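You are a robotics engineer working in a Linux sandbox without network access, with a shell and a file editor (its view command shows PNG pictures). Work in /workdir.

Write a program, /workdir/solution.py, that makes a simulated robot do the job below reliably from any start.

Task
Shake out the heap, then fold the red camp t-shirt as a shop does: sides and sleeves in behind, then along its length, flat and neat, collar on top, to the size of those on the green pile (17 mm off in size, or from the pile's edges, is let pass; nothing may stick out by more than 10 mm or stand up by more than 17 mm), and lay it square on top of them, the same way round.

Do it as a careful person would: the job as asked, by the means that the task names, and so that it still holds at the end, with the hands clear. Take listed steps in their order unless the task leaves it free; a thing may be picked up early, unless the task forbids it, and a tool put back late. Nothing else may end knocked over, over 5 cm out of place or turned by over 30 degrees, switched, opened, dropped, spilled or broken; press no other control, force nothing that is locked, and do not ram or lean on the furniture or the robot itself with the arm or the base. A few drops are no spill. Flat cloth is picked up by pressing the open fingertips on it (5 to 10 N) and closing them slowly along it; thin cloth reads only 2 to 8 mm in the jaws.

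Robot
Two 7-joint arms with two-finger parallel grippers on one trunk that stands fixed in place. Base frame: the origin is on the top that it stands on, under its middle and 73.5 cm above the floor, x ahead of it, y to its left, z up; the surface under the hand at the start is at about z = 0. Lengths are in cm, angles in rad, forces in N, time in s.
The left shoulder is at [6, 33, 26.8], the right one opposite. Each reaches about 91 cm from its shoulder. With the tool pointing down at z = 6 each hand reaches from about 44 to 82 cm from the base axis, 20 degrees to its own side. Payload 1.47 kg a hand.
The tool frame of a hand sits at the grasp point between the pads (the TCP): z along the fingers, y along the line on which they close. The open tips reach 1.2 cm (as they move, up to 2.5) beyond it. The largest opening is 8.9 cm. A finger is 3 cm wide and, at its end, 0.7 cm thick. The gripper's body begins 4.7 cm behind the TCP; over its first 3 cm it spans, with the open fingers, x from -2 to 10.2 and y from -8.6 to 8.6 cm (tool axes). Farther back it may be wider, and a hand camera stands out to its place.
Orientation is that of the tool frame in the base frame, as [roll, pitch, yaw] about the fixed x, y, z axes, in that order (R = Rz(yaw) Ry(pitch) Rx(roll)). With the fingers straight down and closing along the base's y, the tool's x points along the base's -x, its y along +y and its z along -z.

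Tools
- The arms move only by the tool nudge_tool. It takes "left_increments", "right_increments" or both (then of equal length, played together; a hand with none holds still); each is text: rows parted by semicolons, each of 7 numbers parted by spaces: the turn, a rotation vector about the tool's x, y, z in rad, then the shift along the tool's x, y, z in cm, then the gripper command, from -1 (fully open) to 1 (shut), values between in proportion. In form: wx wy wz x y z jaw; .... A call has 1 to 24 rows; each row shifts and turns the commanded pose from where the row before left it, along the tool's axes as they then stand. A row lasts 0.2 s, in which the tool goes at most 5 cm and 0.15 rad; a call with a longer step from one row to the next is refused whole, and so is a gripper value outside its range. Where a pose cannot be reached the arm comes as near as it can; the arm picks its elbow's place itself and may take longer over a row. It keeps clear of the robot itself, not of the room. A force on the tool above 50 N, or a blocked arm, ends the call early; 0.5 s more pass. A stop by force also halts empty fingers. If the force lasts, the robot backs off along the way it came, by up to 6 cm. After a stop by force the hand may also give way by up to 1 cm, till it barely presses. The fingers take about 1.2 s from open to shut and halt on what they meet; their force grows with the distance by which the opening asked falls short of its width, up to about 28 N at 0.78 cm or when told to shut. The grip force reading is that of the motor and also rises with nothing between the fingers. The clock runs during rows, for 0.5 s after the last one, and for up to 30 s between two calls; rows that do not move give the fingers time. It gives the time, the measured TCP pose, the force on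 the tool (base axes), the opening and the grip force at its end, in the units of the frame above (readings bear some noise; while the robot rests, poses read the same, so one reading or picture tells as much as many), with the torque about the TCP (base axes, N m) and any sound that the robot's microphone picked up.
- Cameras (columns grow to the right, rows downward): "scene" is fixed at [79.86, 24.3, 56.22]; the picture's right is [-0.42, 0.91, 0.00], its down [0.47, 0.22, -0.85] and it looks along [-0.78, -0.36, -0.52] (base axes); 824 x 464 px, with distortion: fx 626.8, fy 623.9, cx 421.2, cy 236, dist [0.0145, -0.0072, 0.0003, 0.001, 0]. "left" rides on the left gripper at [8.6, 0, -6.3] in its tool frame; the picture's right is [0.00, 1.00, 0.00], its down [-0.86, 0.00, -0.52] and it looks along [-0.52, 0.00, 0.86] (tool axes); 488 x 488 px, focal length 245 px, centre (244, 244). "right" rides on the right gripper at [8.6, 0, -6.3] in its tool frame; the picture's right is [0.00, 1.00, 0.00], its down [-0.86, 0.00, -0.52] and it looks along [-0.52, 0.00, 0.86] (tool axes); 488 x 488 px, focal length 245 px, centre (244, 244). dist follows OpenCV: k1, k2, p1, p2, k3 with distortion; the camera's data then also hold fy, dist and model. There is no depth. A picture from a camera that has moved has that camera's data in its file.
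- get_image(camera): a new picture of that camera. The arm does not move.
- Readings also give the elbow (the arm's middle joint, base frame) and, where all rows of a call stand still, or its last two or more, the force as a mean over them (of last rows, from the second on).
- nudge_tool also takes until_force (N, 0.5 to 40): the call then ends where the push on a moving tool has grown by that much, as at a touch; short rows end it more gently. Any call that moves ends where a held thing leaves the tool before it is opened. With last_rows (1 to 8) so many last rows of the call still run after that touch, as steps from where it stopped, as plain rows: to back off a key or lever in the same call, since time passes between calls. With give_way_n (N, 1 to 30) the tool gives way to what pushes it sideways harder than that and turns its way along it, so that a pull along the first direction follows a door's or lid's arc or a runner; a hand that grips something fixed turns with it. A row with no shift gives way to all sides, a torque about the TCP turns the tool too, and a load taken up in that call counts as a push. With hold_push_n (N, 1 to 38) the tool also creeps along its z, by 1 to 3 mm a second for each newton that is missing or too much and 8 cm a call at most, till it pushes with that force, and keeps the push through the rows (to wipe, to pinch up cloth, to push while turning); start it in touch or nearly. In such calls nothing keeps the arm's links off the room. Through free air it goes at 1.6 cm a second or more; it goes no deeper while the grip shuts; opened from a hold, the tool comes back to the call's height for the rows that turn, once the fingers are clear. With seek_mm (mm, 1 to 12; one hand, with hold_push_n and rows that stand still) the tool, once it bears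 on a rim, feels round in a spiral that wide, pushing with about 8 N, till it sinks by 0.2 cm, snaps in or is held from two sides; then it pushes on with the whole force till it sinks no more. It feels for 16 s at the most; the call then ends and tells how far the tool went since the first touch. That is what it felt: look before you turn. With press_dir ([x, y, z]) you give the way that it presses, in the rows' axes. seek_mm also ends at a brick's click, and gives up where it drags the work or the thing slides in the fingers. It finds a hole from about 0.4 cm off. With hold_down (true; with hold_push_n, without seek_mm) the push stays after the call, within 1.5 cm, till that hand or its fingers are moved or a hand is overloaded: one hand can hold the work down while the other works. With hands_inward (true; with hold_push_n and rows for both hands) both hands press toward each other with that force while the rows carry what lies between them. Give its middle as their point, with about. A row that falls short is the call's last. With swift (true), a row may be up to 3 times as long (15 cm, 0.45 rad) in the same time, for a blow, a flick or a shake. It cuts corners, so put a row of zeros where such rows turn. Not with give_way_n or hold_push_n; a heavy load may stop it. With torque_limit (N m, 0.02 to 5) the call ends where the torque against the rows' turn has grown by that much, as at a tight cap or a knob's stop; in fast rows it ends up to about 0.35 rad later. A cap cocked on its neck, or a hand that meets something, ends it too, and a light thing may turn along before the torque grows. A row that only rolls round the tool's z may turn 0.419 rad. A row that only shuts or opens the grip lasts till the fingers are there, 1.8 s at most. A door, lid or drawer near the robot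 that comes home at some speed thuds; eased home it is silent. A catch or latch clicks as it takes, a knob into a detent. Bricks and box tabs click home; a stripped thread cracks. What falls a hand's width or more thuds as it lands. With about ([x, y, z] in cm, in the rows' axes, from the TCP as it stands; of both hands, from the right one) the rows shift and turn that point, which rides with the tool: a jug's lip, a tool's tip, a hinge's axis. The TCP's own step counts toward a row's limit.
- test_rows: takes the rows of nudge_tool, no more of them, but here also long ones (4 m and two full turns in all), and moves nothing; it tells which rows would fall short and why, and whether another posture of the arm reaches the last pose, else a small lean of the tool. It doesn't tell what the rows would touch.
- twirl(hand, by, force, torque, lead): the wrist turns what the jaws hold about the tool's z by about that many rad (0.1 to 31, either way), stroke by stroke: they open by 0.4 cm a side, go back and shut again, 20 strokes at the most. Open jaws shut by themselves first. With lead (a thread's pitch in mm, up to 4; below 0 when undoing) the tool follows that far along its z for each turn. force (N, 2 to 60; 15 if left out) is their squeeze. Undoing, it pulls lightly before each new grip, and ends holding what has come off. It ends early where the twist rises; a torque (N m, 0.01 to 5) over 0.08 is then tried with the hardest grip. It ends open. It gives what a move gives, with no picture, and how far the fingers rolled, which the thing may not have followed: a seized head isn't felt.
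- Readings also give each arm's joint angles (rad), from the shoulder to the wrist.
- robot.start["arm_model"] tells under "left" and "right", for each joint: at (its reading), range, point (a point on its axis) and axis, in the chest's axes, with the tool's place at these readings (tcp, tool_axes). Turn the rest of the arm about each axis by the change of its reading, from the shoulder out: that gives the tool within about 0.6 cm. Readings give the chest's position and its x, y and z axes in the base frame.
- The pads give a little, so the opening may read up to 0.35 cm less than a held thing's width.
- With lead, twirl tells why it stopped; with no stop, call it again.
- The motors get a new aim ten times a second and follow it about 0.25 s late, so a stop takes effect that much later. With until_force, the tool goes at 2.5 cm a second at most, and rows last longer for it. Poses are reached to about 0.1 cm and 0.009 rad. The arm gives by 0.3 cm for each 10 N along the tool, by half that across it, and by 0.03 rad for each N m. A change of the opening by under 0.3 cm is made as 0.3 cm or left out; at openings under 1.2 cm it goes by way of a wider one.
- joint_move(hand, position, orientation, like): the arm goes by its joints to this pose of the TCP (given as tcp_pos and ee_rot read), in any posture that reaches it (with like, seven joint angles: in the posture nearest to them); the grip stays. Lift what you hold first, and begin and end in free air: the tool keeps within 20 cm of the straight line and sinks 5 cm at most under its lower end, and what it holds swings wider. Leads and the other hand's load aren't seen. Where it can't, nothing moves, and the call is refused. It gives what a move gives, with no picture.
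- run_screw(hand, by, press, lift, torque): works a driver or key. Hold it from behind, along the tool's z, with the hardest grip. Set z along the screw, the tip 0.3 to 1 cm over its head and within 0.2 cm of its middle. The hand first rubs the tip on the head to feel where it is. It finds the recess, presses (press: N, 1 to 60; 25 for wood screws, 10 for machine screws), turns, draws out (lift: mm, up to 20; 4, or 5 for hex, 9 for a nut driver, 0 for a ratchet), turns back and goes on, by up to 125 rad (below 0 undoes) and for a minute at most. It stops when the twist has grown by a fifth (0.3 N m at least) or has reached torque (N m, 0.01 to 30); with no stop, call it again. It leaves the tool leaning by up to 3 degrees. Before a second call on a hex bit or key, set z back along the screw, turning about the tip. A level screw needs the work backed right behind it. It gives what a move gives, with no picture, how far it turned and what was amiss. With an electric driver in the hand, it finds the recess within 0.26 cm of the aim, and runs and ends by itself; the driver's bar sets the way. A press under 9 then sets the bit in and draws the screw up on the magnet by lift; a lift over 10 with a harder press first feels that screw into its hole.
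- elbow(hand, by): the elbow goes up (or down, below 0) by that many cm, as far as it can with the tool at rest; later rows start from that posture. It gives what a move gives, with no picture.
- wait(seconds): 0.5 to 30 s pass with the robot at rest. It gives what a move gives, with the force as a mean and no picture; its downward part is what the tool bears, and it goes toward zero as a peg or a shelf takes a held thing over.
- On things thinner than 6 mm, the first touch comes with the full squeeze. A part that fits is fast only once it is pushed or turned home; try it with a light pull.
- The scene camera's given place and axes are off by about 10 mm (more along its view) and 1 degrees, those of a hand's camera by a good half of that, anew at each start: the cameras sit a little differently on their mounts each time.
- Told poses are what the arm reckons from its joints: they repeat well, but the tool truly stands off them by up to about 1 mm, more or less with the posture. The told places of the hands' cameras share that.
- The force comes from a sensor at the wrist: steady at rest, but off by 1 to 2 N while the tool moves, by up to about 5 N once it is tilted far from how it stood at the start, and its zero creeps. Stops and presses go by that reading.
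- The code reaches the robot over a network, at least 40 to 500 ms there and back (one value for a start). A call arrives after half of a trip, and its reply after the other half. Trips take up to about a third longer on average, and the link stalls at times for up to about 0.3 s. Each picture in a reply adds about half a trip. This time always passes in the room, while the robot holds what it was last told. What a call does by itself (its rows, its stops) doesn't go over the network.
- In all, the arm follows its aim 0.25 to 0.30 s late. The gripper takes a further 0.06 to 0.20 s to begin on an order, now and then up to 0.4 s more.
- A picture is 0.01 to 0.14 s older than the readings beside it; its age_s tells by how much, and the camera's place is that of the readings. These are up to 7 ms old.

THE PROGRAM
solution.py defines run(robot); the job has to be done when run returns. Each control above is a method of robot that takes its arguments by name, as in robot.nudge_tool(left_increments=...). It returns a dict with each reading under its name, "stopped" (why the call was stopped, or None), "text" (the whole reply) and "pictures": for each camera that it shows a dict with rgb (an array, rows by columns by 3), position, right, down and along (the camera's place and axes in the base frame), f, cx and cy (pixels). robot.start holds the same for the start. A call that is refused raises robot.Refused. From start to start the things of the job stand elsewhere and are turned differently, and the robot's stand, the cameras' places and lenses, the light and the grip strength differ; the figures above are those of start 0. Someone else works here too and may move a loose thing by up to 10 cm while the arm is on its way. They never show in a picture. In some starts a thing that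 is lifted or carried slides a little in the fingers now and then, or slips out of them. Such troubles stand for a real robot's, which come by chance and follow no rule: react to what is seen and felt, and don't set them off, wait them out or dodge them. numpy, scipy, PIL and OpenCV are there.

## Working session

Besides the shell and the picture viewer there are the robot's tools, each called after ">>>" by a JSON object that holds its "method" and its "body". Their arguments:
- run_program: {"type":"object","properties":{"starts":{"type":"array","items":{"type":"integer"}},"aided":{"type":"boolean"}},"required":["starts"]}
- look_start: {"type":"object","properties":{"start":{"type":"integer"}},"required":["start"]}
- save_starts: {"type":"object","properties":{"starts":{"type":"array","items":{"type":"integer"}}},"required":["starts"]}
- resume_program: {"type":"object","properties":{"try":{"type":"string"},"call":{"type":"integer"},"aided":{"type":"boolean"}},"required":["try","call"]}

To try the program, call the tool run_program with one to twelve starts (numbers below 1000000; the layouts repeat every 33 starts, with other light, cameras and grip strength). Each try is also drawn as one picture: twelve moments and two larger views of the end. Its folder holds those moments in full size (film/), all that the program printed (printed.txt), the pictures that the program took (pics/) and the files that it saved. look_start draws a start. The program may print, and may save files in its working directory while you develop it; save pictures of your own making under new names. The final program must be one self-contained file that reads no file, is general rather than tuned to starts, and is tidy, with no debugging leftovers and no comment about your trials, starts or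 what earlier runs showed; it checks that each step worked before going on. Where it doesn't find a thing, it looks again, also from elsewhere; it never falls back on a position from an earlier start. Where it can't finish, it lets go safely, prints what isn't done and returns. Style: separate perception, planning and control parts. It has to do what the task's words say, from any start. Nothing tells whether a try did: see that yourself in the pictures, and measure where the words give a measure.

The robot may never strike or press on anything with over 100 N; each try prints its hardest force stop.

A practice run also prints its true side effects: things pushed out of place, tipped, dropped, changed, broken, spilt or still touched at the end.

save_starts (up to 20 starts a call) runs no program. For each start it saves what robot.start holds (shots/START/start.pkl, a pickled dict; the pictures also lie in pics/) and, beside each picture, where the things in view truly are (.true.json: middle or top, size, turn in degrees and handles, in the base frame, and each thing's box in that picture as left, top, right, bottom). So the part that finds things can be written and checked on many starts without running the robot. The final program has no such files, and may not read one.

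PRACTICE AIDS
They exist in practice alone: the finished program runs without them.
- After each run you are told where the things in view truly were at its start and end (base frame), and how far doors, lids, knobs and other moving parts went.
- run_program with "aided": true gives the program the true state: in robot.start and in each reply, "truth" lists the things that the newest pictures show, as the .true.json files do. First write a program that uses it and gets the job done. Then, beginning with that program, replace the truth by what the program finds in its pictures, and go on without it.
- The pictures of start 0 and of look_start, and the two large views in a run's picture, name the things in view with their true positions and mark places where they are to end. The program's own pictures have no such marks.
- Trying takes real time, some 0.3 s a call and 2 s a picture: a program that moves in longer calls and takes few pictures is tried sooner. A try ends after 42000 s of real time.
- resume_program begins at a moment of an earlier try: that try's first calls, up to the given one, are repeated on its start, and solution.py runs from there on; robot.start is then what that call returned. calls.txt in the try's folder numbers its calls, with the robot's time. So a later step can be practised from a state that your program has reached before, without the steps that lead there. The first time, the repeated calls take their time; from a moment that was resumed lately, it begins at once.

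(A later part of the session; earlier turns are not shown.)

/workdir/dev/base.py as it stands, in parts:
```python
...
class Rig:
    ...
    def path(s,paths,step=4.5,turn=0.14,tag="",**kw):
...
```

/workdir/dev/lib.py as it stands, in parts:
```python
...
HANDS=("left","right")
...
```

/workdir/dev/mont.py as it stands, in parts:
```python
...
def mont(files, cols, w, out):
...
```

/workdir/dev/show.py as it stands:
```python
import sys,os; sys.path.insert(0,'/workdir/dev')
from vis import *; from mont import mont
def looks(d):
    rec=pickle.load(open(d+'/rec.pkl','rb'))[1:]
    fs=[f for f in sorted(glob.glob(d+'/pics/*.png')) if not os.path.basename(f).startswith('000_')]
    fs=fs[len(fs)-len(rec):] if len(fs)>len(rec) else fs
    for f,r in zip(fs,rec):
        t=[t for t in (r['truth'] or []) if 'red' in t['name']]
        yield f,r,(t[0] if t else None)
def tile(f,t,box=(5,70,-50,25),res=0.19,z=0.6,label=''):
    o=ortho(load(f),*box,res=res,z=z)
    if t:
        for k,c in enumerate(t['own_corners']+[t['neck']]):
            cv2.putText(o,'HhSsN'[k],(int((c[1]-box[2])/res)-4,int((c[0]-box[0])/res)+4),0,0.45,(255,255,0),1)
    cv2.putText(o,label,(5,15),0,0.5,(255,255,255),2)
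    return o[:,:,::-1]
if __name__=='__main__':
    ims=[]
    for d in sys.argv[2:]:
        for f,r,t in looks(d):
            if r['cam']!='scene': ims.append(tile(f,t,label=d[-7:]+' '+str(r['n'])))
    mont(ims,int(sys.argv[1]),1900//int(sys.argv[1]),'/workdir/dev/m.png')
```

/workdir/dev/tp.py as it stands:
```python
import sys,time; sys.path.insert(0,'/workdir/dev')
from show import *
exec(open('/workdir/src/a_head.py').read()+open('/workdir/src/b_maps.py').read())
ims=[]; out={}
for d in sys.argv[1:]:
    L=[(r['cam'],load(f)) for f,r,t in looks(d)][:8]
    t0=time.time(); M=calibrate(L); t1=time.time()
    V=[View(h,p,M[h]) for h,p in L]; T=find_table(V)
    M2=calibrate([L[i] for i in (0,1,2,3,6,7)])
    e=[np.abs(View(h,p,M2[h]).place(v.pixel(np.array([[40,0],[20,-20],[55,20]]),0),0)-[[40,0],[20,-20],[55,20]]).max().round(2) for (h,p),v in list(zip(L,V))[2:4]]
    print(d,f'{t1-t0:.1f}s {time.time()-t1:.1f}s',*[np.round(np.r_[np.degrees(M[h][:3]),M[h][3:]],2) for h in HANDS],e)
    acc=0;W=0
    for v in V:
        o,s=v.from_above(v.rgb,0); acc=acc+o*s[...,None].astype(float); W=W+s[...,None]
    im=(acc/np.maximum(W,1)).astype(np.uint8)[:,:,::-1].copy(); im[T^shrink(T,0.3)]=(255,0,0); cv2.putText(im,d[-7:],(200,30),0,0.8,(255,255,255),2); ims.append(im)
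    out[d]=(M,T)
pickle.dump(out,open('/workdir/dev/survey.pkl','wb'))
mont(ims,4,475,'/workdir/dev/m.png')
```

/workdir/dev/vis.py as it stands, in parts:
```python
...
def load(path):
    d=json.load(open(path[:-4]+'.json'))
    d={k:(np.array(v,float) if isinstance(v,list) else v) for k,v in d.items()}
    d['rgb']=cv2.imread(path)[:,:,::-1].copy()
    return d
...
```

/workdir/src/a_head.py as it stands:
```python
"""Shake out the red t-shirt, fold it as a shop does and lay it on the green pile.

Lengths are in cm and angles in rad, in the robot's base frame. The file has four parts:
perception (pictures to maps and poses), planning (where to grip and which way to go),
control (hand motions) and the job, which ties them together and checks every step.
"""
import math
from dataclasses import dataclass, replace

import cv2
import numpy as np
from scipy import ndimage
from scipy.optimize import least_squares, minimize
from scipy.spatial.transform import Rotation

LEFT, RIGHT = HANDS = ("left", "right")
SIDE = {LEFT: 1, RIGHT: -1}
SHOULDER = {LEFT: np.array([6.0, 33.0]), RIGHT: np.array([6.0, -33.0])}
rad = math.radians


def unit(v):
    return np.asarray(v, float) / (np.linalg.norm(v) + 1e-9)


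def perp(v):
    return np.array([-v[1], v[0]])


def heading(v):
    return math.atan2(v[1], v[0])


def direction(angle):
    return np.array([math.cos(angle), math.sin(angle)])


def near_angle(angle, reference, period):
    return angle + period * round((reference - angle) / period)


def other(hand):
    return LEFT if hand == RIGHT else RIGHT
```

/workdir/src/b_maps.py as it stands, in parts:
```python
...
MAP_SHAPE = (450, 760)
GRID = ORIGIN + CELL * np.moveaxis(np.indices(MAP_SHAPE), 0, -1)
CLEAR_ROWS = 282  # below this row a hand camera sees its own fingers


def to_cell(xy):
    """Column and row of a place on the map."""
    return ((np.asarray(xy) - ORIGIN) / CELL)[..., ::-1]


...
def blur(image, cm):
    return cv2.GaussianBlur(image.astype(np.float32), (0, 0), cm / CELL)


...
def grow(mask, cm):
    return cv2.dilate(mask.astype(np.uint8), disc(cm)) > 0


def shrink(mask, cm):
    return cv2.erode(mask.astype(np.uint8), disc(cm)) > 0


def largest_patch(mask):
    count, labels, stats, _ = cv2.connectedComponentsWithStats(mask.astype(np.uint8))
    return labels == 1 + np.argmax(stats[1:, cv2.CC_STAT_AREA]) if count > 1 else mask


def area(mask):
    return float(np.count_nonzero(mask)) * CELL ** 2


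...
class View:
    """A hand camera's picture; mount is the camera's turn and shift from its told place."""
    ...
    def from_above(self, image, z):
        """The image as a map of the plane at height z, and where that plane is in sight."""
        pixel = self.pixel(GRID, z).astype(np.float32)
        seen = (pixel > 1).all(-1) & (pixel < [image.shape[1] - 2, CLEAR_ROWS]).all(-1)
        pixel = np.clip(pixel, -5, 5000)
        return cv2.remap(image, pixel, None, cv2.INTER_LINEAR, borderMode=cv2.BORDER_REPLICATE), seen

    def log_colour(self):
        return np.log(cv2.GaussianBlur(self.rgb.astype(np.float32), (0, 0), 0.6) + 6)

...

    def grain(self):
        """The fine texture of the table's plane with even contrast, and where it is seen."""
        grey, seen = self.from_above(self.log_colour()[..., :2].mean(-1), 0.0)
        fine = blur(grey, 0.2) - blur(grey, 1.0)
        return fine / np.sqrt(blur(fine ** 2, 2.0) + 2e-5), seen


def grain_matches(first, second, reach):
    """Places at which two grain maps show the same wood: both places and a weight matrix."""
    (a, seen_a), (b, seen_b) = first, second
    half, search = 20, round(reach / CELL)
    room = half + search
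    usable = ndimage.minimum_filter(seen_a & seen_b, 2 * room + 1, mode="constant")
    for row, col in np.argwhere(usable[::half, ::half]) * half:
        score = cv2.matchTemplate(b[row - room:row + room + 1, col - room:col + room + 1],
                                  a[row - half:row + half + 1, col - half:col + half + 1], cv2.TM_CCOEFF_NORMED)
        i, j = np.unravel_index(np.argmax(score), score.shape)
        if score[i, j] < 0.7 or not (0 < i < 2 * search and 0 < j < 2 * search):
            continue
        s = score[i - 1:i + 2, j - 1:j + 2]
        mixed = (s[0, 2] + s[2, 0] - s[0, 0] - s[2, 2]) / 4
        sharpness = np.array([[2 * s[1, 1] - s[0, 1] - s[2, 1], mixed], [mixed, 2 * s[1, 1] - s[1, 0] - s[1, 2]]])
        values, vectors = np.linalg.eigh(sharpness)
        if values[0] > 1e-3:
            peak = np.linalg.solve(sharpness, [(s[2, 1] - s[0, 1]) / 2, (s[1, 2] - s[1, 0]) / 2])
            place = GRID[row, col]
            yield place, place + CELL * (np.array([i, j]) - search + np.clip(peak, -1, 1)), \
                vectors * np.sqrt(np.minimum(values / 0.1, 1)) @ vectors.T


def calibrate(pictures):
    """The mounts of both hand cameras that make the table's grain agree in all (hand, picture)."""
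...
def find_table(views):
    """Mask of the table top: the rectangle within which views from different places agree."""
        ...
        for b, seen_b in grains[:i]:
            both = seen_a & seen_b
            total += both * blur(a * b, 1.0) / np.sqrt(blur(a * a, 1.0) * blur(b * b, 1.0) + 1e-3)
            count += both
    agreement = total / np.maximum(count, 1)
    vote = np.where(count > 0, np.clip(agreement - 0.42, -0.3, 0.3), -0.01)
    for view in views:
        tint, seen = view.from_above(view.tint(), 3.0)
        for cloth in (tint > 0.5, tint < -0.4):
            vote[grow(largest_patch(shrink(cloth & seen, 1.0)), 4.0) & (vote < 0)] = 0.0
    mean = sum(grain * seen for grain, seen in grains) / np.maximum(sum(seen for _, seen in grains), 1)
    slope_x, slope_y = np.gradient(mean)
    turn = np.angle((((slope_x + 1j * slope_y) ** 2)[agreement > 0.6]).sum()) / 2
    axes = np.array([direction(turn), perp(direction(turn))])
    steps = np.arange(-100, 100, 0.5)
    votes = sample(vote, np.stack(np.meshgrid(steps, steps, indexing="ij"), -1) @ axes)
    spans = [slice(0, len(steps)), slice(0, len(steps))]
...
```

View /workdir/dev/m.png

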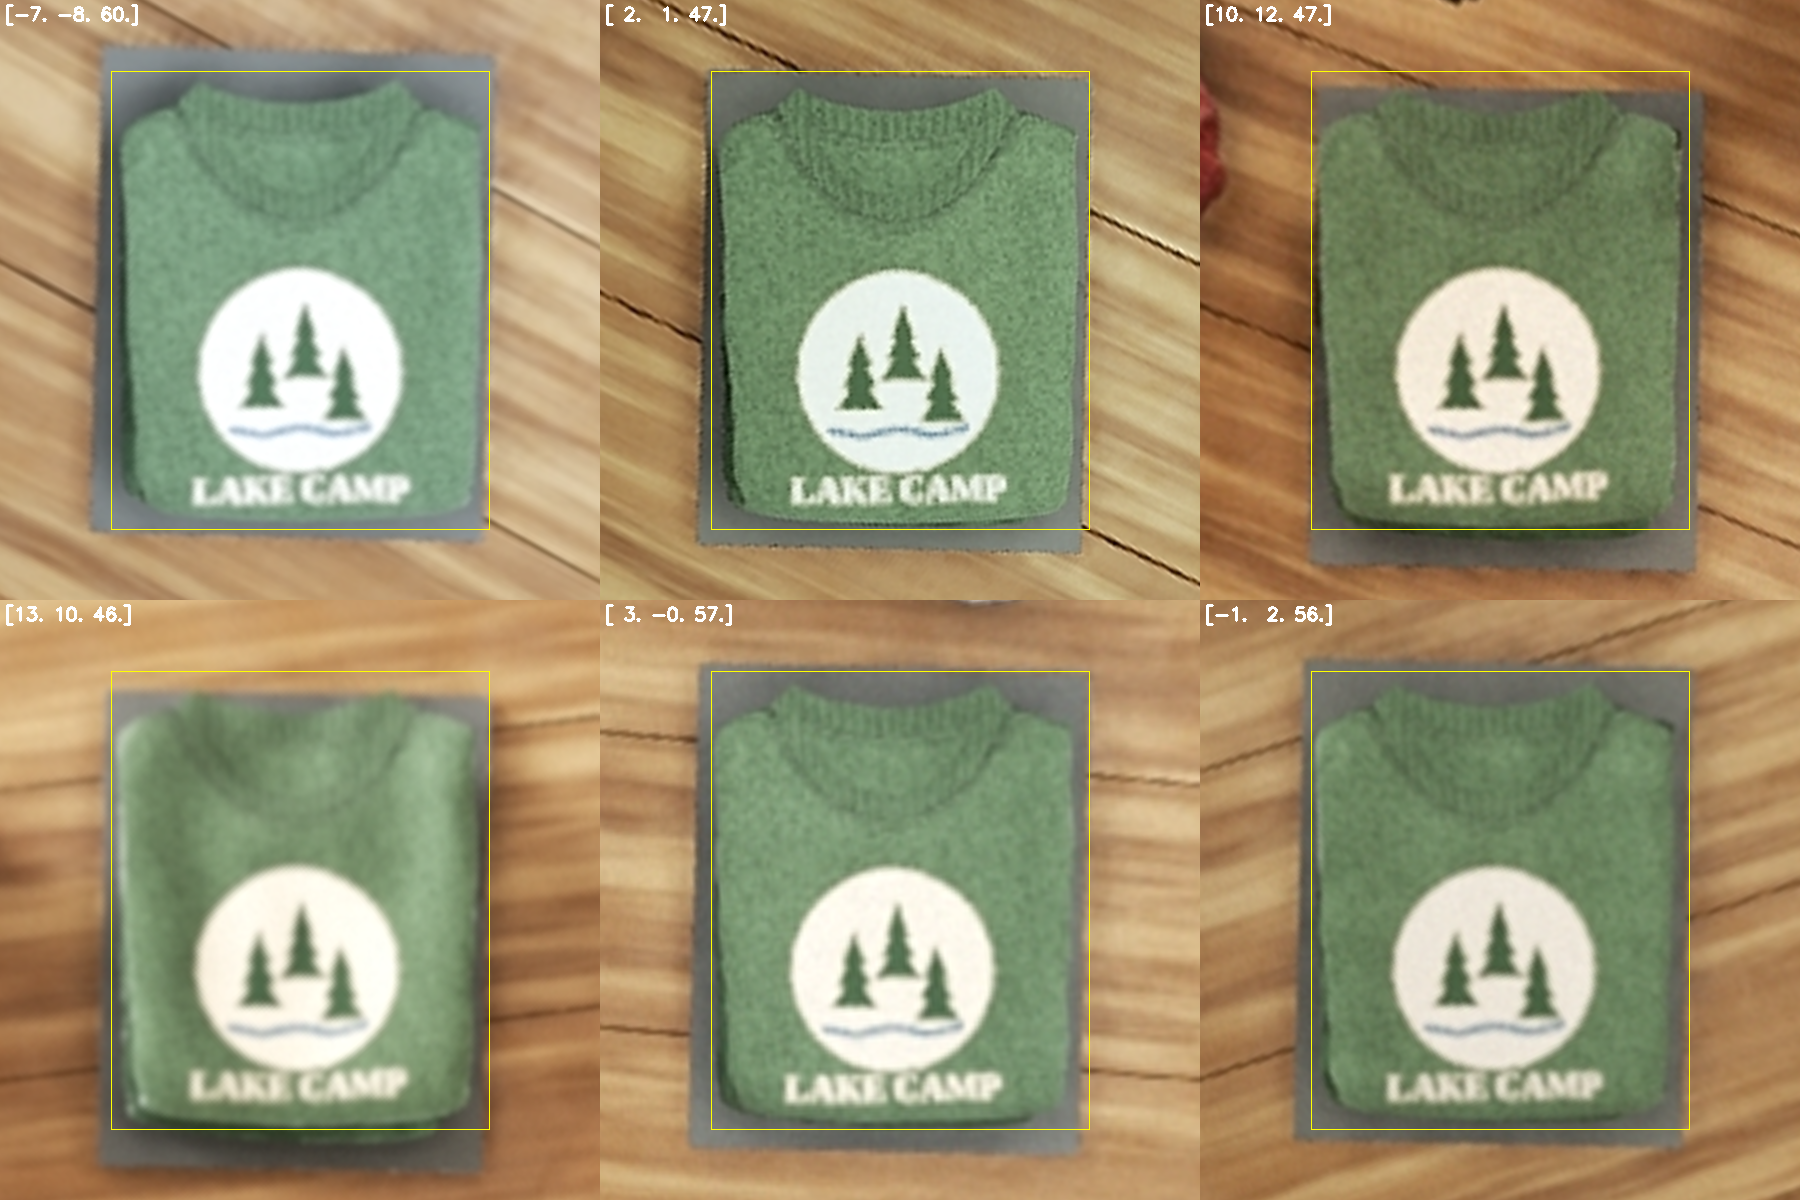

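```bash
cd /workdir; python3 - <<'E'
s=open('src/b_maps.py').read()
s=s.replace('''        fine = blur(grey, 0.2) - blur(grey, 1.0)
        return fine / np.sqrt(blur(fine ** 2, 2.0) + 2e-5), seen
''','''        tint, _ = self.from_above(self.tint(), 0.0)
        fine = blur(grey, 0.2) - blur(grey, 1.0)
        cloth = grow(shrink((tint > RED) | (tint < GREEN), 1.0), 2.0)
        return fine / np.sqrt(blur(fine ** 2, 2.0) + 2e-5), seen & ~cloth
''')
s=s.replace("for cloth in (tint > 0.5, tint < -0.4):","for cloth in (tint > RED, tint < GREEN):")
s=s.replace("CLEAR_ROWS = 282  # below this row a hand camera sees its own fingers\n","CLEAR_ROWS = 282  # below this row a hand camera sees its own fingers\nRED, GREEN, PALE = 0.5, -0.18, 0.33  # limits of View.tint and View.pallor\n")
s=s.replace('''    def grain(self):''','''    def pallor(self):
        """Positive on white print, near or below zero on wood and on red cloth."""
        colour = self.log_colour()
        pallor = colour[..., 2] - colour[..., 0]
        return pallor - np.median(pallor[:CLEAR_ROWS])

    def grain(self):''')
s=s.replace('''    usable = ndimage.minimum_filter(seen_a & seen_b, 2 * room + 1, mode="constant")
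''','''    usable = ndimage.minimum_filter(seen_a & seen_b, 2 * half + 1)
    usable[:room] = usable[-room:] = usable[:, :room] = usable[:, -room:] = False
''')
open('src/b_maps.py','w').write(s)
E
cat > src/c_things.py <<'E'
# ---------------------------------------------------------------- perception: pile and shirt

PILE_TOP = 5.0


@dataclass
class Box:
    """A rectangle on the map; up is the way from the fold or hem to the collar."""
    centre: np.ndarray
    up: np.ndarray
    width: float
    length: float

    def at(self, across, along):
        return self.centre + across * perp(self.up) + along * self.up

    def local(self, xy):
        return (xy - self.centre) @ np.array([perp(self.up), self.up]).T

    def mask(self, margin=0.0):
        return (np.abs(self.local(GRID)) < np.array([self.width, self.length]) / 2 + margin).all(-1)


def fit_box(mask, up, play):
    """The tightest box round a mask whose up is within play of the given one."""
    points = GRID[mask][::3]

    def box_for(turn, trim):
        axes = np.array([perp(direction(turn)), direction(turn)])
        low, high = np.percentile(points @ axes.T, [trim, 100 - trim], axis=0)
        return Box((low + high) / 2 @ axes, axes[1], *(high - low) * 100 / (100 - 2 * trim))

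    turns = heading(up) + np.arange(-play, play + 1e-6, rad(0.5))
    boxes = [box_for(turn, 2.0) for turn in turns]
    return box_for(turns[np.argmin(ndimage.gaussian_filter1d([b.width * b.length for b in boxes], 3))], 0.4)


def cloth_mask(view, z, colour, within):
    """The largest patch of red or green cloth with its print, the print alone, and what is seen."""
    tint, seen = view.from_above(view.tint(), z)
    pallor, _ = view.from_above(view.pallor(), z)
    dyed = (tint > RED if colour == "red" else tint < GREEN) & seen & within
    dyed = largest_patch(grow(shrink(dyed, 0.4), 1.0)) & dyed
    pale = (pallor > PALE) & seen & ~dyed
    whole = ndimage.binary_fill_holes(dyed | (pale & shrink(grow(dyed, 4.0), 4.0)))
    whole = largest_patch(shrink(grow(whole, 0.4), 0.4))
    return whole, pale & shrink(whole, 0.6), seen


def find_pile(view, table):
    """The box of the pile's top shirt, or None. The print lies toward the fold, away from the collar."""
    whole, printed, seen = cloth_mask(view, PILE_TOP - 0.6, "green", grow(table, 3.0))
    if not 280 < area(whole) < 520 or area(printed) < 25 or (grow(whole, 0.6) & ~seen).any():
        return None
    return fit_box(whole, GRID[whole].mean(0) - GRID[printed].mean(0), rad(30))


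# The shirt's outline when it lies flat: across from its middle, and along from the hem.
HALF_WIDTH, LENGTH = 15.6, 42.0
HALF_OUTLINE = np.array([[HALF_WIDTH, 0.0], [HALF_WIDTH, 26.0], [19.2, 24.4], [24.8, 32.0], [13.4, 38.1],
                         [5.3, 41.1], [4.5, LENGTH], [1.8, 41.1]])
OUTLINE = np.vstack([HALF_OUTLINE, HALF_OUTLINE[::-1] * [-1, 1]])
HEM_CORNER, SLEEVE_TIP = HALF_OUTLINE[0], HALF_OUTLINE[3]


E
cat > src/e_control.py <<'E'
# ---------------------------------------------------------------- control

FINGER = 2.5  # the nearly shut fingertips reach this far beyond the TCP
WIDEST = 8.9


class Setback(Exception):
    """A step did not go as planned."""


class Arms:
    """Moves the hands through poses and notices slips, stops and poses that were not reached."""

    def __init__(self, robot):
        self.robot, self.reply, self.aim = robot, robot.start, {}
        for hand in HANDS:
            self.aim[hand] = replace(self.pose(hand), gap=self.gap(hand) if self.gap(hand) > 1.5 else 0.0)

    def gap(self, hand):
        return self.reply[hand + "_finger_gap"]

    def pose(self, hand):
        """The measured pose, with the opening that was last asked for."""
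        axes = Rotation.from_euler("xyz", self.reply[hand + "_ee_rot"]).as_matrix()
        tip = np.array(self.reply[hand + "_tcp_pos"], float) + FINGER * axes[:, 2]
        lean = unit(axes[:2, 2]) * math.acos(min(1.0, -axes[2, 2]))
        yaw = heading(-(leaning(lean).T @ axes)[:2, 0])
        last = self.aim.get(hand)
        return Pose(tip, near_angle(yaw, last.yaw if last else easy_yaw(hand, tip), 2 * math.pi), lean,
                    last.gap if last else 0.0)

    def poses(self, hands):
        return {hand: self.pose(hand) for hand in hands}

    def track(self, legs, step, turn):
        """Each hand's poses, row by row. A leg maps hands to poses and may name its least "rows"."""
        track = {hand: [self.pose(hand)] for hand in HANDS if any(hand in leg for leg in legs)}
        for leg in legs:
            spans = {hand: (poses[-1], leg.get(hand, poses[-1])) for hand, poses in track.items()}
            rows = max([leg.get("rows", 1)] + [a.rows_to(b, step, turn) for a, b in spans.values()])
            for hand, (a, b) in spans.items():
                track[hand] += [a.blend(b, (i + 1) / rows) for i in range(rows)]
        return track

    @staticmethod
    def increments(track, first, last):
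        def row(a, b):
            axes = a.axes()
            numbers = [*Rotation.from_matrix(axes.T @ b.axes()).as_rotvec(), *(axes.T @ (b.tcp() - a.tcp())),
                       np.clip(1 - 2 * b.gap / WIDEST, -1, 1)]
            return " ".join(f"{number:.5f}" for number in numbers)

        return {hand + "_increments": ";".join(map(row, poses[first:last], poses[first + 1:last + 1]))
                for hand, poses in track.items()}

    def can_reach(self, legs):
        track = self.track([{hand: leg[hand] for hand in HANDS if hand in leg} for leg in legs], 200.0, 2.0)
        reply = self.robot.test_rows(**self.increments(track, 0, 24))
        return not any("fall short" in key for key in reply)

    def move(self, legs, step=4.6, turn=0.14, slack=1.5, **options):
        """Runs the legs; returns False where until_force ended them."""
        track = self.track(legs, step, turn)
        count = len(next(iter(track.values()))) - 1
        share = math.ceil(count / math.ceil(count / 24))
        for first in range(0, count, share):
            last = min(first + share, count)
            self.reply = self.robot.nudge_tool(**self.increments(track, first, last), **options)
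            for hand in track:
                self.aim[hand] = track[hand][last]
                self.aim[hand] = self.pose(hand)
            if self.reply["stopped"]:
                if "until_force" in options and "left the tool" not in self.reply["stopped"]:
                    return False
                raise Setback(self.reply["stopped"])
            for hand in track:
                if np.linalg.norm(self.aim[hand].tip - track[hand][last].tip) > slack:
                    raise Setback(f"the {hand} hand did not reach its place")
        return True

    def picture(self, hand):
        return self.robot.get_image(camera=hand)["pictures"][hand]


E
cat > src/d0_pose.py <<'E'
# ---------------------------------------------------------------- planning: hand poses


def leaning(lean):
    return Rotation.from_rotvec([lean[1], -lean[0], 0]).as_matrix()


@dataclass
class Pose:
    """A hand's fingertips, its turn about the vertical, the way its fingers lean, and its opening."""
    tip: np.ndarray
    yaw: float
    lean: np.ndarray
    gap: float

    def axes(self):
        return leaning(self.lean) @ Rotation.from_rotvec([0, 0, self.yaw]).as_matrix() @ np.diag([-1.0, 1.0, -1.0])

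    def tcp(self):
        return self.tip - FINGER * self.axes()[:, 2]

    def blend(self, to, share):
        return Pose(*(a + (b - a) * share for a, b in zip(vars(self).values(), vars(to).values())))

    def rows_to(self, to, step, turn):
        swing = abs(to.yaw - self.yaw) + np.linalg.norm(to.lean - self.lean)
        way = np.linalg.norm(to.tip - self.tip) + FINGER * np.linalg.norm(to.lean - self.lean)
        return math.ceil(max(way / step, swing / turn) - 1e-6)

    def shifted(self, xy=(0.0, 0.0), z=0.0, **changes):
        return replace(self, tip=self.tip + [*xy, z], **changes)


def easy_yaw(hand, xy):
    """The yaw in the middle of the wrist's range; the camera then faces away from the shoulder."""
    return heading(np.asarray(xy[:2]) - SHOULDER[hand]) + SIDE[hand] * math.pi


def reach_lean(hand, tip, wanted=(0.0, 0.0)):
    """The lean nearest to the wanted one that keeps the wrist within the arm's reach."""
    away = np.asarray(tip[:2]) - SHOULDER[hand]
    out, radius = unit(away), np.linalg.norm(away)
    for extra in sorted(range(-70, 76), key=abs):
        lean = np.asarray(wanted) + out * rad(extra)
        tilt, bend = np.linalg.norm(lean), lean @ out
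        wrist = radius * out - unit(lean) * 27.2 * math.sin(tilt) - out * 7.6 * math.cos(bend)
        height = tip[2] + 27.2 * math.cos(tilt) - 7.6 * math.sin(bend) - 26.8
        if wrist @ out > 6.0 and 12.5 < math.hypot(np.linalg.norm(wrist), height) < 62.5:
            return lean
    return out * rad(60 if radius > 40 else -30)


def pose_at(hand, xy, z, yaw, gap, lean=(0.0, 0.0)):
    tip = np.array([xy[0], xy[1], z], float)
    return Pose(tip, yaw, reach_lean(hand, tip, lean), gap)


def view_pose(eye, yaw, gap=4.0):
    """The pose in which a hand's camera is at eye and looks down with the fingers out of the way."""
    pose = Pose(np.zeros(3), yaw, -direction(yaw) * rad(13.5), gap)
    return replace(pose, tip=np.asarray(eye, float) - pose.axes() @ [8.6, 0.0, -6.3 - FINGER])


SURVEY = [((30, 30, 56), 100), ((42, 20, 58), 180), ((29, 34, 60), 180), ((41, 22, 46), 260)]


E
cat > dev/spy.py <<'E'
import pickle as _pk, time as _tm, sys as _sys
class Spy:
    "development wrapper: logs calls and truth to files"
    def __init__(s,robot):
        s.r=robot; s.start=robot.start; s.Refused=robot.Refused; s.n=0; s.t0=_tm.time(); s.f=open("log.txt","w"); s.rec=[]; s.truth=None; s.pile=None; s.notes={}
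        s.take(robot.start); s.rec.append(dict(n=0,kind="start",truth=robot.start.get("truth"),notes=s.notes))
    def take(s,rep):
        for t in rep.get("truth") or []:
            if "red" in t["name"]: s.truth=t
            if "green" in t["name"] and t["centre"][2]>3: s.pile=t
    def log(s,*a): print(*a,file=s.f,flush=True)
    def tag(s):
        f=_sys._getframe(2); names=[]
        while f and f.f_code.co_name!="run":
            if f.f_code.co_name not in("move","picture","<listcomp>","<dictcomp>","<genexpr>"): names.append(f.f_code.co_name)
            f=f.f_back
        return "/".join(names[:2][::-1])
    def __getattr__(s,name):
        fn=getattr(s.r,name)
        def call(**kw):
            rep=fn(**kw); s.n+=1; s.take(rep); tag=s.tag()
            if name=="get_image":
                s.log(f"[{s.n}] look {kw['camera']} {tag}",s.truth and [s.truth[k] for k in("own_corners","neck","lies_open","top_z")])
                s.rec.append(dict(n=s.n,kind="look",tag=tag,cam=kw["camera"],truth=rep.get("truth")))
                _pk.dump(s.rec,open("rec.pkl","wb"))
            elif name=="test_rows":
                s.log(f"[{s.n}] test {tag}",*[k[0]+" "+v[v.find("("):][:110] for k,v in rep.items() if "fall short" in k])
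            elif "t" in rep:
                s.log(f"[{s.n}] {tag} t={rep['t']} real={_tm.time()-s.t0:.0f}",*[f"| {h[0]} {[round(x,1) for x in rep[h+'_tcp_pos']]} F{rep[h+'_wrist_force']} g{rep[h+'_finger_gap']} e{rep[h+'_elbow'][2]:.0f}".replace(", ",",") for h in ("left","right")],
                      "STOP "+str(rep["stopped"])[:150] if rep["stopped"] else "",*[l[:220] for l in rep["text"].split("\n") if "short" in l or "sound" in l or "slid" in l])
            return rep
        return call
E
cat > dev/tq.py <<'E'
import sys,time; sys.path.insert(0,'/workdir/dev')
from show import *
exec("".join(open(f'/workdir/src/{n}.py').read() for n in ('a_head','b_maps','c_things')))
S=pickle.load(open('dev/survey.pkl','rb')); ims=[]
for d in S:
    M,T=S[d]; L=list(looks(d))[:8]
    g=max([t for f,r,_ in L for t in r['truth'] if 'green' in t['name']],key=lambda t:t['centre'][2]); c=np.array(g['centre'][:2]); a=rad(g['yaw'])
    V=[View(r['cam'],load(f),M[r['cam']]) for f,r,t in L]; V.sort(key=lambda v:np.linalg.norm(v.eye[:2]-c))
    out=[]
    for v in V[:3]:
        b=find_pile(v,T); tb=Box(c,-direction(a-math.pi/2),0,0)
        out.append('None' if b is None else f"{np.linalg.norm(v.eye[:2]-c):.0f}: {tb.local(b.centre).round(1)} {math.degrees(near_angle(heading(b.up)-heading(tb.up),0,2*math.pi)):.1f} {b.width:.1f}x{b.length:.1f}")
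    print(d[-7:],*out,sep=' | ')
E
python3 dev/tp.py runs/011_start{0,2,3,4,12,14,15,18,20,25,30,31} | cut -c1-150; python3 dev/tq.py
```

```text
runs/011_start0 3.7s 4.5s [ 0.84 -0.51  0.9   0.28 -0.14  0.11] [-0.43  0.06 -0.1  -0.24  0.3   0.25] [np.float64(0.03), np.float64(0.04)]
runs/011_start2 4.0s 4.9s [ 0.78 -0.33  0.01  0.47  0.06  0.44] [-0.3  -0.2  -0.26  0.11 -0.08  0.3 ] [np.float64(0.02), np.float64(0.03)]
runs/011_start3 5.0s 4.2s [ 0.57 -0.2  -0.32  0.43 -0.91 -1.67] [-0.23  0.26  0.19 -0.04  0.17  0.09] [np.float64(0.03), np.float64(0.03)]
runs/011_start4 4.3s 3.4s [ 0.37 -0.24  0.07  0.16 -0.27 -0.51] [ 0.42 -0.17  0.45 -0.32 -0.25  1.22] [np.float64(0.04), np.float64(0.05)]
runs/011_start12 5.4s 4.2s [-0.06 -0.08  0.07  0.04  0.35 -1.18] [-0.39 -0.42  0.18 -0.3   0.18 -0.82] [np.float64(0.06), np.float64(0.04)]
runs/011_start14 6.0s 3.6s [ 0.   -0.2   0.4  -0.35 -0.07 -0.46] [-0.13 -0.24  0.04  0.13  0.38  0.02] [np.float64(0.07), np.float64(0.02)]
runs/011_start15 3.5s 4.3s [-0.27  0.11  0.39 -0.11 -0.15 -0.34] [ 0.23  0.48 -0.47 -0.07 -0.47  0.72] [np.float64(0.03), np.float64(0.03)]
runs/011_start18 3.5s 3.0s [ 0.4  -0.04 -0.44 -0.05  0.4   0.26] [-0.08  0.    0.01 -0.03 -0.4  -0.12] [np.float64(0.08), np.float64(0.08)]
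runs/011_start20 3.5s 5.2s [-0.36  0.44  0.5   0.48  0.14 -1.  ] [-0.13 -0.3   0.4  -0.46 -0.12  0.03] [np.float64(0.02), np.float64(0.03)]
runs/011_start25 3.8s 3.6s [-0.34  0.14  0.52 -0.15  0.08  0.2 ] [-0.1   0.34  0.24 -0.39  0.85 -0.23] [np.float64(0.01), np.float64(0.08)]
runs/011_start30 5.4s 4.4s [-0.09  0.13  0.65 -0.19 -0.22  0.18] [ 0.16  0.15  0.03 -0.13  0.48 -0.49] [np.float64(0.13), np.float64(0.02)]
runs/011_start31 5.5s 4.5s [ 0.03 -0.24  0.83  0.07 -0.08 -0.55] [ 0.25 -0.84 -0.81  0.06 -0.11 -0.06] [np.float64(0.05), np.float64(0.06)]
_start0 | None | None | NoneTraceback (most recent call last):
  File "/workdir/dev/tq.py", line 7, in <module>
    g=max([t for f,r,_ in L for t in r['truth'] if 'green' in t['name']],key=lambda t:t['centre'][2]); c=np.array(g['centre'][:2]); a=rad(g['yaw'])
ValueError: max() iterable argument is empty
```

```bash
cd /workdir; cat > dev/tq.py <<'E'
import sys,time; sys.path.insert(0,'/workdir/dev')
from show import *
exec("".join(open(f'/workdir/src/{n}.py').read() for n in ('a_head','b_maps','c_things')))
S=pickle.load(open('dev/survey.pkl','rb')); ims=[]
for d in S:
    M,T=S[d]; L=list(looks(d))[:8]
    g=max([t for r in pickle.load(open(d+'/rec.pkl','rb')) for t in r['truth'] if 'green' in t['name']],key=lambda t:t['centre'][2]); c=np.array(g['centre'][:2]); a=rad(g['yaw'])
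    V=[View(r['cam'],load(f),M[r['cam']]) for f,r,t in L]; V.sort(key=lambda v:np.linalg.norm(v.eye[:2]-c))
    out=[]
    for v in V[:3]:
        b=find_pile(v,T); tb=Box(c,-direction(a-math.pi/2),0,0); w,p,s=cloth_mask(v,4.4,'green',grow(T,3))
        out.append(f'None {area(w):.0f} {area(p):.0f}' if b is None else f"{np.linalg.norm(v.eye[:2]-c):.0f}: {tb.local(b.centre).round(1)} {math.degrees(near_angle(heading(b.up)-heading(tb.up),0,2*math.pi)):.1f} {b.width:.1f}x{b.length:.1f}")
        if v is V[0]:
            im=v.from_above(v.rgb,4.4)[0][:,:,::-1].copy(); im[w^shrink(w,0.2)]=(255,0,0); im[p]=(0,0,255); j,i=to_cell(c).astype(int); ims.append(im[max(i-90,0):i+90,j-90:j+90])
    print(d[-7:],*out,sep=' | ')
mont(ims,6,270,'dev/m.png')
E
python3 dev/tq.py
```

```text
_start0 | None 260 2 | None 259 1 | None 218 1
_start2 | 17: [ 0.5 -0.4] -0.9 18.2x21.4 | None 309 101 | None 125 3
_start3 | 2: [ 0.2 -0.6] 0.3 17.7x21.2 | 4: [ 0.3 -0.6] -0.7 17.7x21.3 | None 257 2
_start4 | None 259 2 | None 260 2 | None 261 1
start12 | 14: [ 0.1 -0.9] 0.1 17.7x21.9 | None 351 104 | None 368 104
start14 | 9: [ 0.2 -0.7] -0.6 18.0x21.7 | 12: [ 0.1 -0.9] -0.6 17.8x21.8 | 17: [ 0.5 -0.7] -1.7 18.5x21.6
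start15 | 15: [ 0.1 -0.8] -1.7 17.8x21.8 | None 377 102 | None 359 105
start18 | 5: [ 0.2 -0.5] -1.0 17.7x21.4 | 10: [ 0.1 -0.5] -0.5 17.7x21.4 | 13: [ 0.4 -0.7] -1.3 17.9x21.8
start20 | 3: [ 0.5 -0.5] -1.1 17.7x21.5 | 5: [ 0.4 -0.4] -0.8 17.6x21.3 | 15: [ 0.6 -0.9] -1.5 18.0x21.7
start25 | 11: [-0.1 -0.4] -0.2 17.8x21.6 | 14: [ 0.  -0.7] -2.2 17.7x21.8 | 14: [ 0.  -0.8] -0.0 17.7x21.8
start30 | 2: [ 0.3 -0.4] -0.8 17.6x21.2 | None 259 5 | 10: [ 0.3 -0.7] -1.3 17.6x21.6
start31 | None 256 2 | None 255 1 | None 278 2
```

View /workdir/dev/m.png

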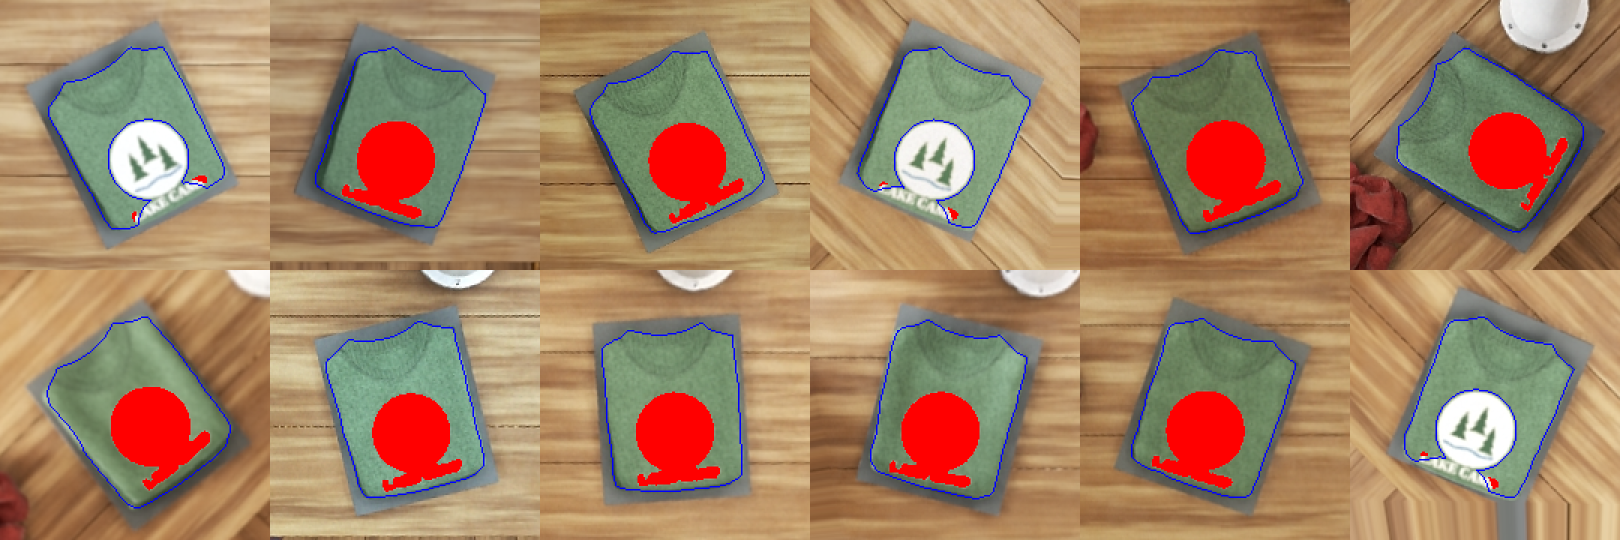

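```bash
cd /workdir; python3 - <<'E'
s=open('src/c_things.py').read()
s=s.replace('''    pale = (pallor > PALE) & seen & ~dyed
    whole = ndimage.binary_fill_holes(dyed | (pale & shrink(grow(dyed, 4.0), 4.0)))
''','''    pale = (pallor > PALE) & seen & ~dyed
    whole = ndimage.binary_fill_holes(dyed | (grow(pale, 0.4) & hull(dyed)))
''')
open('src/c_things.py','w').write(s)
s=open('src/b_maps.py').read()
s=s.replace('''def area(mask):''','''def hull(mask):
    filled = np.zeros(mask.shape, np.uint8)
    if mask.any():
        cv2.fillConvexPoly(filled, cv2.convexHull(cv2.findNonZero(mask.astype(np.uint8))), 1)
    return filled > 0


def area(mask):''')
open('src/b_maps.py','w').write(s)
E
python3 dev/tq.py
cat > dev/gl.py <<'E'
def easy_grip_yaw(h,xy,n): return near_angle(heading(n)+math.pi/2,easy_yaw(h,xy),math.pi)
def side_yaw(h,xy,n,camera):
    "closing along n, camera toward the given way"
    y=heading(n)+math.pi/2
    if -direction(y)@camera<0: y+=math.pi
    return near_angle(y,easy_yaw(h,xy),2*math.pi)
class Rig:
    def __init__(s,robot):
        s.robot=robot; s.A=Arms(robot); s.mounts={h:np.zeros(6) for h in HANDS}; s.table=np.ones(MAP_SHAPE,bool)
    def survey(s):
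        pics=[]; s.rise(HANDS,25)
        for (x,y,z),yaw in SURVEY:
            s.A.move([{h:view_pose((x,SIDE[h]*y,z),SIDE[h]*rad(yaw)) for h in HANDS}],slack=9)
            pics+=[(h,s.A.picture(h)) for h in HANDS]
        s.mounts=calibrate(pics); s.table=find_table([View(h,p,s.mounts[h]) for h,p in pics]); s.robot.notes["mounts"]=s.mounts
        s.robot.log("mounts",{h:m.round(4).tolist() for h,m in s.mounts.items()})
    def rise(s,hands,z):
        now=s.A.poses(hands)
        if any(p.tip[2]<z-1 for p in now.values()):
            s.A.move([{h:pose_at(h,p.tip,max(z,p.tip[2]),p.yaw,p.gap) for h,p in now.items()}],slack=9)
    def parked(s,h):
        xy=[30,SIDE[h]*40]; m=easy_yaw(h,xy)
        return pose_at(h,xy,30,float(np.clip(s.A.aim[h].yaw,m-1.8,m+1.8)),4)
    def look(s,xy,z=58,h=RIGHT):
        s.rise(HANDS,12)
        s.A.move([{h:view_pose((*xy,z),SIDE[h]*math.pi),other(h):s.parked(other(h))}],slack=9)
        return View(h,s.A.picture(h),s.mounts[h])
    def shirt(s,xy,z=58,h=RIGHT,plane=0.5):
        return cloth_mask(s.look(xy,z,h),plane,"red",grow(s.table,6))[0]
    def pinch(s,grips,inset=1.8,gap=3.2,push=6,floor=0.,hover=0.6,lean=None):
        "grips: hand -> (edge point, inward, yaw)"
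        A=s.A
        at=lambda z:{h:pose_at(h,e+n*(inset-gap/2),floor+z,y,gap,lean[h] if lean else (0,0)) for h,(e,n,y) in grips.items()}
        idle={other(h):s.parked(other(h)) for h in grips if other(h) not in grips}
        A.move([{**at(13),**idle},at(hover+3.5),{**at(hover),"rows":3}])
        now=A.poses(grips)
        A.move([{**now,"rows":3},{**{h:p.shifted(grips[h][1]*(gap/2-0.15),gap=0.) for h,p in now.items()},"rows":6},{"rows":1}],hold_push_n=push,slack=6)
    def release(s,ways,sweep=3.5):
        A=s.A; now=A.poses(ways)
        A.move([{**{h:p.shifted(-ways[h]*0.6,gap=2.) for h,p in now.items()},"rows":3},{h:p.shifted(ways[h]*sweep,gap=2.) for h,p in now.items()},
                {h:p.shifted(ways[h]*(sweep+1),3,gap=2.) for h,p in now.items()}],step=1.6,slack=9)
        s.rise(ways,13)
    def turn_over(s,hands,c,n,zend,short,k=0.7,tilt=35,steps=10,sweep=2.5,spin=None):
        A=s.A; now=A.poses(hands); legs=[]
        for f in np.arange(1,steps+1)/steps:
            a=math.pi*f; leg={}
            for h,p in now.items():
                d=(c-p.tip[:2])@n
                leg[h]=pose_at(h,p.tip[:2]+n*(2*d-short)*(1-math.cos(a))/2,p.tip[2]+(zend-p.tip[2])*f+k*d*math.sin(a),p.yaw+(spin[h]*f if spin else 0),0,-n*rad(tilt)*f)
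            legs.append(leg)
        A.move(legs,step=3.5)
        s.release({h:n for h in hands},sweep)
def measure_flat(mask,up):
    "frame at the hem's middle"
    pts=GRID[mask]
    for _ in range(3):
        u=perp(up); a,b=pts@u,pts@up; lo,hi=np.percentile(b,[0.7,99.95])
        low=(b>lo+3)&(b<lo+9); top=b>hi-2.2
        ua=np.percentile(a[low],[1,99]).mean(); ub=np.percentile(a[top],[3,97]).mean()
        up=unit(up*(hi-lo-7)+u*(ub-ua))
    u=perp(up); a,b=pts@u,pts@up; hi=b.max(); uc=np.percentile(a[b>hi-2.2],[3,97]).mean()
    return Box(u*uc+up*hi,up,0,0)
def edge_at(mask,p,out,band=1.2):
    "the outermost place of the mask on the line through p"
    q=GRID[mask]-p; q=q[np.abs(q@perp(out))<band]
    return p+out*(np.percentile(q@out,99)+0.2)
def extreme(mask,d): q=GRID[mask]; return q[np.argmax(q@d)]
E
cat > dev/g1.py <<'E'
def run(robot):
    robot=Spy(robot); G=Rig(robot); A=G.A; R,L=RIGHT,LEFT
    G.survey(); yc=-6.; m=G.shirt((38,-8)); T=np.array(robot.truth["own_corners"])[:2,:2]; T=T[np.argsort(T[:,1])]
    u=unit(T[1]-T[0]); n=perp(u); g={}
    for h,t in zip((R,L),T):
        p=edge_at(m,t+n*2,u*SIDE[h])-u*SIDE[h]*1.9; e=edge_at(m,p,-n); g[h]=(e,n,easy_grip_yaw(h,e,n))
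    G.pinch(g); now=A.poses(HANDS); w=max(27.4,np.linalg.norm(now[L].tip-now[R].tip))
    at=lambda x,z:{h:pose_at(h,(x,yc+SIDE[h]*w/2),z,near_angle(math.pi/2,now[h].yaw,math.pi),0) for h in HANDS}
    A.move([{h:p.shifted((-3,0),8) for h,p in now.items()},at(42,45)])
    A.move([at(42,38),{"rows":1},at(42,45),{"rows":1}],step=14,swift=True)
    A.move([at(58,43),at(54,38),at(18,3),at(15,0.8)],step=3.6)
    G.release({h:np.array([-1.,0]) for h in HANDS},2.5)
    mid=(34,yc); m=G.shirt(mid); B=measure_flat(m,np.array([1.,0])); v,u=B.up,perp(B.up); g={}; goal={}
    for h in HANDS:
        o=u*SIDE[h]; t=extreme(m,o+0.3*v); e=edge_at(m,t-v*1.8,o,0.8); g[h]=(e,-o,easy_grip_yaw(h,e,o)); goal[h]=B.at(SIDE[h]*22.4,-10.9)
        robot.log("sleeve",B.local(t),B.local(e))
    G.pinch(g,inset=1.5); now=A.poses(HANDS)
    A.move([{h:pose_at(h,(p.tip[:2]*2+goal[h])/3,2.0,p.yaw,0) for h,p in now.items()},{h:pose_at(h,goal[h],0.8,p.yaw,0) for h,p in now.items()}],step=1.2)
    G.release({h:u*SIDE[h] for h in HANDS},3)
    m=G.shirt(mid); B=measure_flat(m,v); v,u=B.up,perp(B.up)
    for h in (R,L):
        o=u*SIDE[h]; line=B.at(SIDE[h]*9.2,0)
        hem=edge_at(m,B.at(SIDE[h]*13,-30),-v); e=edge_at(m,hem+v*3,o)
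        G.pinch({h:(e,-o,easy_grip_yaw(h,e,o))}); G.turn_over([h],line,-o,1.4,0.9,tilt=30,steps=6,sweep=2)
        t=extreme(m,o+0.3*v); e=edge_at(m,t-v*2.4,o,0.6); n=unit(-o+0.4*v)
        G.pinch({h:(e,n,easy_grip_yaw(h,e,n))}); G.turn_over([h],line,-o,1.8,0.9,spin={h:-2*near_angle(heading(n)-heading(-o),0,2*math.pi)})
        m=G.shirt(mid)
    g={}
    for h in HANDS:
        o=u*SIDE[h]; p=edge_at(m,B.at(0,-38),o)-o*2.0; e=edge_at(m,p,-v); n=unit(v-o*0.45); g[h]=(e,n,side_yaw(h,e,n,o))
    G.pinch(g,inset=2,gap=3.5,hover=1.0)
    G.turn_over(HANDS,B.at(0,-22.2),v,3.0,1.5,k=0.65,tilt=20,steps=14,spin={h:SIDE[h]*rad(24) for h in HANDS})
    G.look((44,yc),42)
E
cat > mk.sh <<'E'
#!/bin/bash
cd /workdir; cat src/a_head.py src/b_maps.py src/c_things.py src/d0_pose.py src/e_control.py dev/spy.py "$@" > solution.py && python3 -m py_compile solution.py && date
E
./mk.sh dev/gl.py dev/g1.py
```

```text
_start0 | 11: [ 0.1 -0. ] -0.7 18.0x21.5 | None 377 107 | None 285 55
_start2 | 17: [ 0.6 -0.2] -1.5 18.5x21.8 | None 314 101 | None 140 11
_start3 | 2: [ 0.2 -0.4] -0.4 17.9x21.7 | 4: [ 0.3 -0.4] -1.8 18.0x21.9 | 10: [ 0.1 -0.1] 0.4 17.9x21.5
_start4 | 12: [0.2 0. ] -0.3 18.1x21.2 | 13: [ 0.3 -0.1] -1.3 18.2x21.4 | 22: [0.2 0.1] -1.1 18.1x21.5
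start12 | 14: [ 0.1 -0.7] -0.7 18.0x22.3 | None 361 104 | None 383 107
start14 | 9: [ 0.2 -0.5] -0.3 18.2x22.2 | 12: [ 0.1 -0.7] -1.1 18.1x22.4 | 17: [ 0.5 -0.5] -1.2 18.8x22.0
start15 | 15: [ 0.1 -0.7] -1.3 18.0x22.4 | None 390 104 | None 367 105
start18 | 5: [ 0.3 -0.3] -1.5 17.8x22.0 | 10: [ 0.2 -0.3] -1.6 18.1x21.9 | 13: [ 0.4 -0.5] -0.3 18.0x22.3
start20 | 3: [ 0.4 -0.3] -2.6 18.1x22.0 | 5: [ 0.4 -0.3] 0.4 17.8x21.8 | 15: [ 0.6 -0.8] -0.0 18.0x22.2
start25 | 11: [-0.1 -0.2] -0.8 18.0x22.0 | 14: [ 0.  -0.6] -1.2 17.9x22.3 | 14: [ 0.1 -0.6] -1.2 18.0x22.3
start30 | 2: [ 0.3 -0.2] 0.3 17.9x21.7 | 9: [ 0.3 -0. ] -1.2 17.9x21.5 | 10: [ 0.3 -0.6] -0.6 17.8x22.0
start31 | 19: [0.1 0.3] -1.2 17.9x21.4 | None 369 104 | 32: [0.7 0. ] -0.3 19.1x21.3
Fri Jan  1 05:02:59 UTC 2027
```

>>> {"method": "resume_program", "body": {"try": "008_start8", "call": 34, "aided": true}}

```text
start 8: the program crashed; ended at 205 s after 39 calls; force stops 0; side effects: camp tee is still touched; picture: runs/013_start8/film.png
truly, at the start (base frame, cm): red camp t-shirt middle [41.7, -7.1, 2.9], its own corners (two of the hem, then the upper outer ends) [[36.8, -3.9, 0.1], [43.1, -4.9, 0.1], [50.1, -4.5, 0.2], [34.6, -9.6, 0.1]], the middle of its top edge [47.5, -8.3, 1.7], 20% lying open; folded green t-shirt middle [51.6, 40.8, 4.0], turned 76.0 degrees
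truly, at the end (base frame, cm): red camp t-shirt middle [36.0, -1.4, 0.8], its own corners (two of the hem, then the upper outer ends) [[14.9, -8.3, 0.4], [13.7, 9.2, 0.3], [44.7, 20.8, 0.1], [43.3, -1.9, 7.1]], the middle of its top edge [56.1, -2.0, 0.3], 74% lying open; folded green t-shirt middle [51.6, 40.8, 4.0], turned 76.0 degrees; folded green t-shirt middle [51.7, 40.6, 1.9], turned 73.0 degrees; shirt board middle [51.8, 40.4, 0.5], turned 74.0 degrees
Traceback (most recent call last):
  File "solution.py", line 592, in run
    G.pinch({h:(e,n,easy_grip_yaw(h,e,n))}); G.turn_over([h],line,-o,1.8,0.9,spin={h:-2*near_angle(heading(n)-heading(-o),0,2*math.pi)})
                                             ~~~~~~~~~~~^^^^^^^^^^^^^^^^^^^^^^^^^^^^^^^^^^^^^^^^^^^^^^^^^^^^^^^^^^^^^^^^^^^^^^^^^^^^^^^^
  File "solution.py", line 550, in turn_over
    A.move(legs,step=3.5)
    ~~~~~~^^^^^^^^^^^^^^^
  File "solution.py", line 461, in move
    raise Setback(f"the {hand} hand did not reach its place")
<run_path>.Setback: the right hand did not reach its place
```

>>> {"method": "resume_program", "body": {"try": "008_start6", "call": 34, "aided": true}}

```text
start 6: the program ran to its end; ended at 256 s after 62 calls; force stops 0; side effects: none; picture: runs/014_start6/film.png
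truly, at the start (base frame, cm): red camp t-shirt middle [53.3, -2.2, 2.9], its own corners (two of the hem, then the upper outer ends) [[47.8, -0.4, 0.1], [54.1, 0.2, 0.1], [60.8, 2.4, 0.2], [47.1, -6.5, 0.1]], the middle of its top edge [59.2, -1.8, 1.7], 20% lying open; folded green t-shirt middle [50.2, 41.6, 4.0], turned 104.0 degrees; folded green t-shirt middle [50.3, 40.6, 1.9], turned 101.0 degrees; shirt board middle [50.5, 41.3, 0.5], turned 102.0 degrees
truly, at the end (base frame, cm): red camp t-shirt middle [43.2, -1.9, 1.4], its own corners (two of the hem, then the upper outer ends) [[53.9, -4.6, 1.5], [49.2, 4.6, 2.0], [47.6, -2.1, 1.6], [40.8, 2.6, 1.4]], the middle of its top edge [56.1, -2.2, 0.3], 30% lying open; folded green t-shirt middle [50.2, 41.6, 4.0], turned 104.0 degrees; folded green t-shirt middle [50.3, 40.6, 1.9], turned 101.0 degrees; shirt board middle [50.5, 41.3, 0.5], turned 102.0 degrees
```

```bash
cd /workdir; ls -ld --time-style=full-iso runs/01[3-9]*/{log.txt,solution.py}
```

```text
-rw-r--r-- 1 agent agent  5353 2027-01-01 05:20:39.129947381 +0000 runs/013_start8/log.txt
-rw-r--r-- 1 agent agent 27246 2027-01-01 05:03:15.477060548 +0000 runs/013_start8/solution.py
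-rw-r--r-- 1 agent agent  8085 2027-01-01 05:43:23.402004924 +0000 runs/014_start6/log.txt
-rw-r--r-- 1 agent agent 27246 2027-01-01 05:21:43.159346794 +0000 runs/014_start6/solution.py
```

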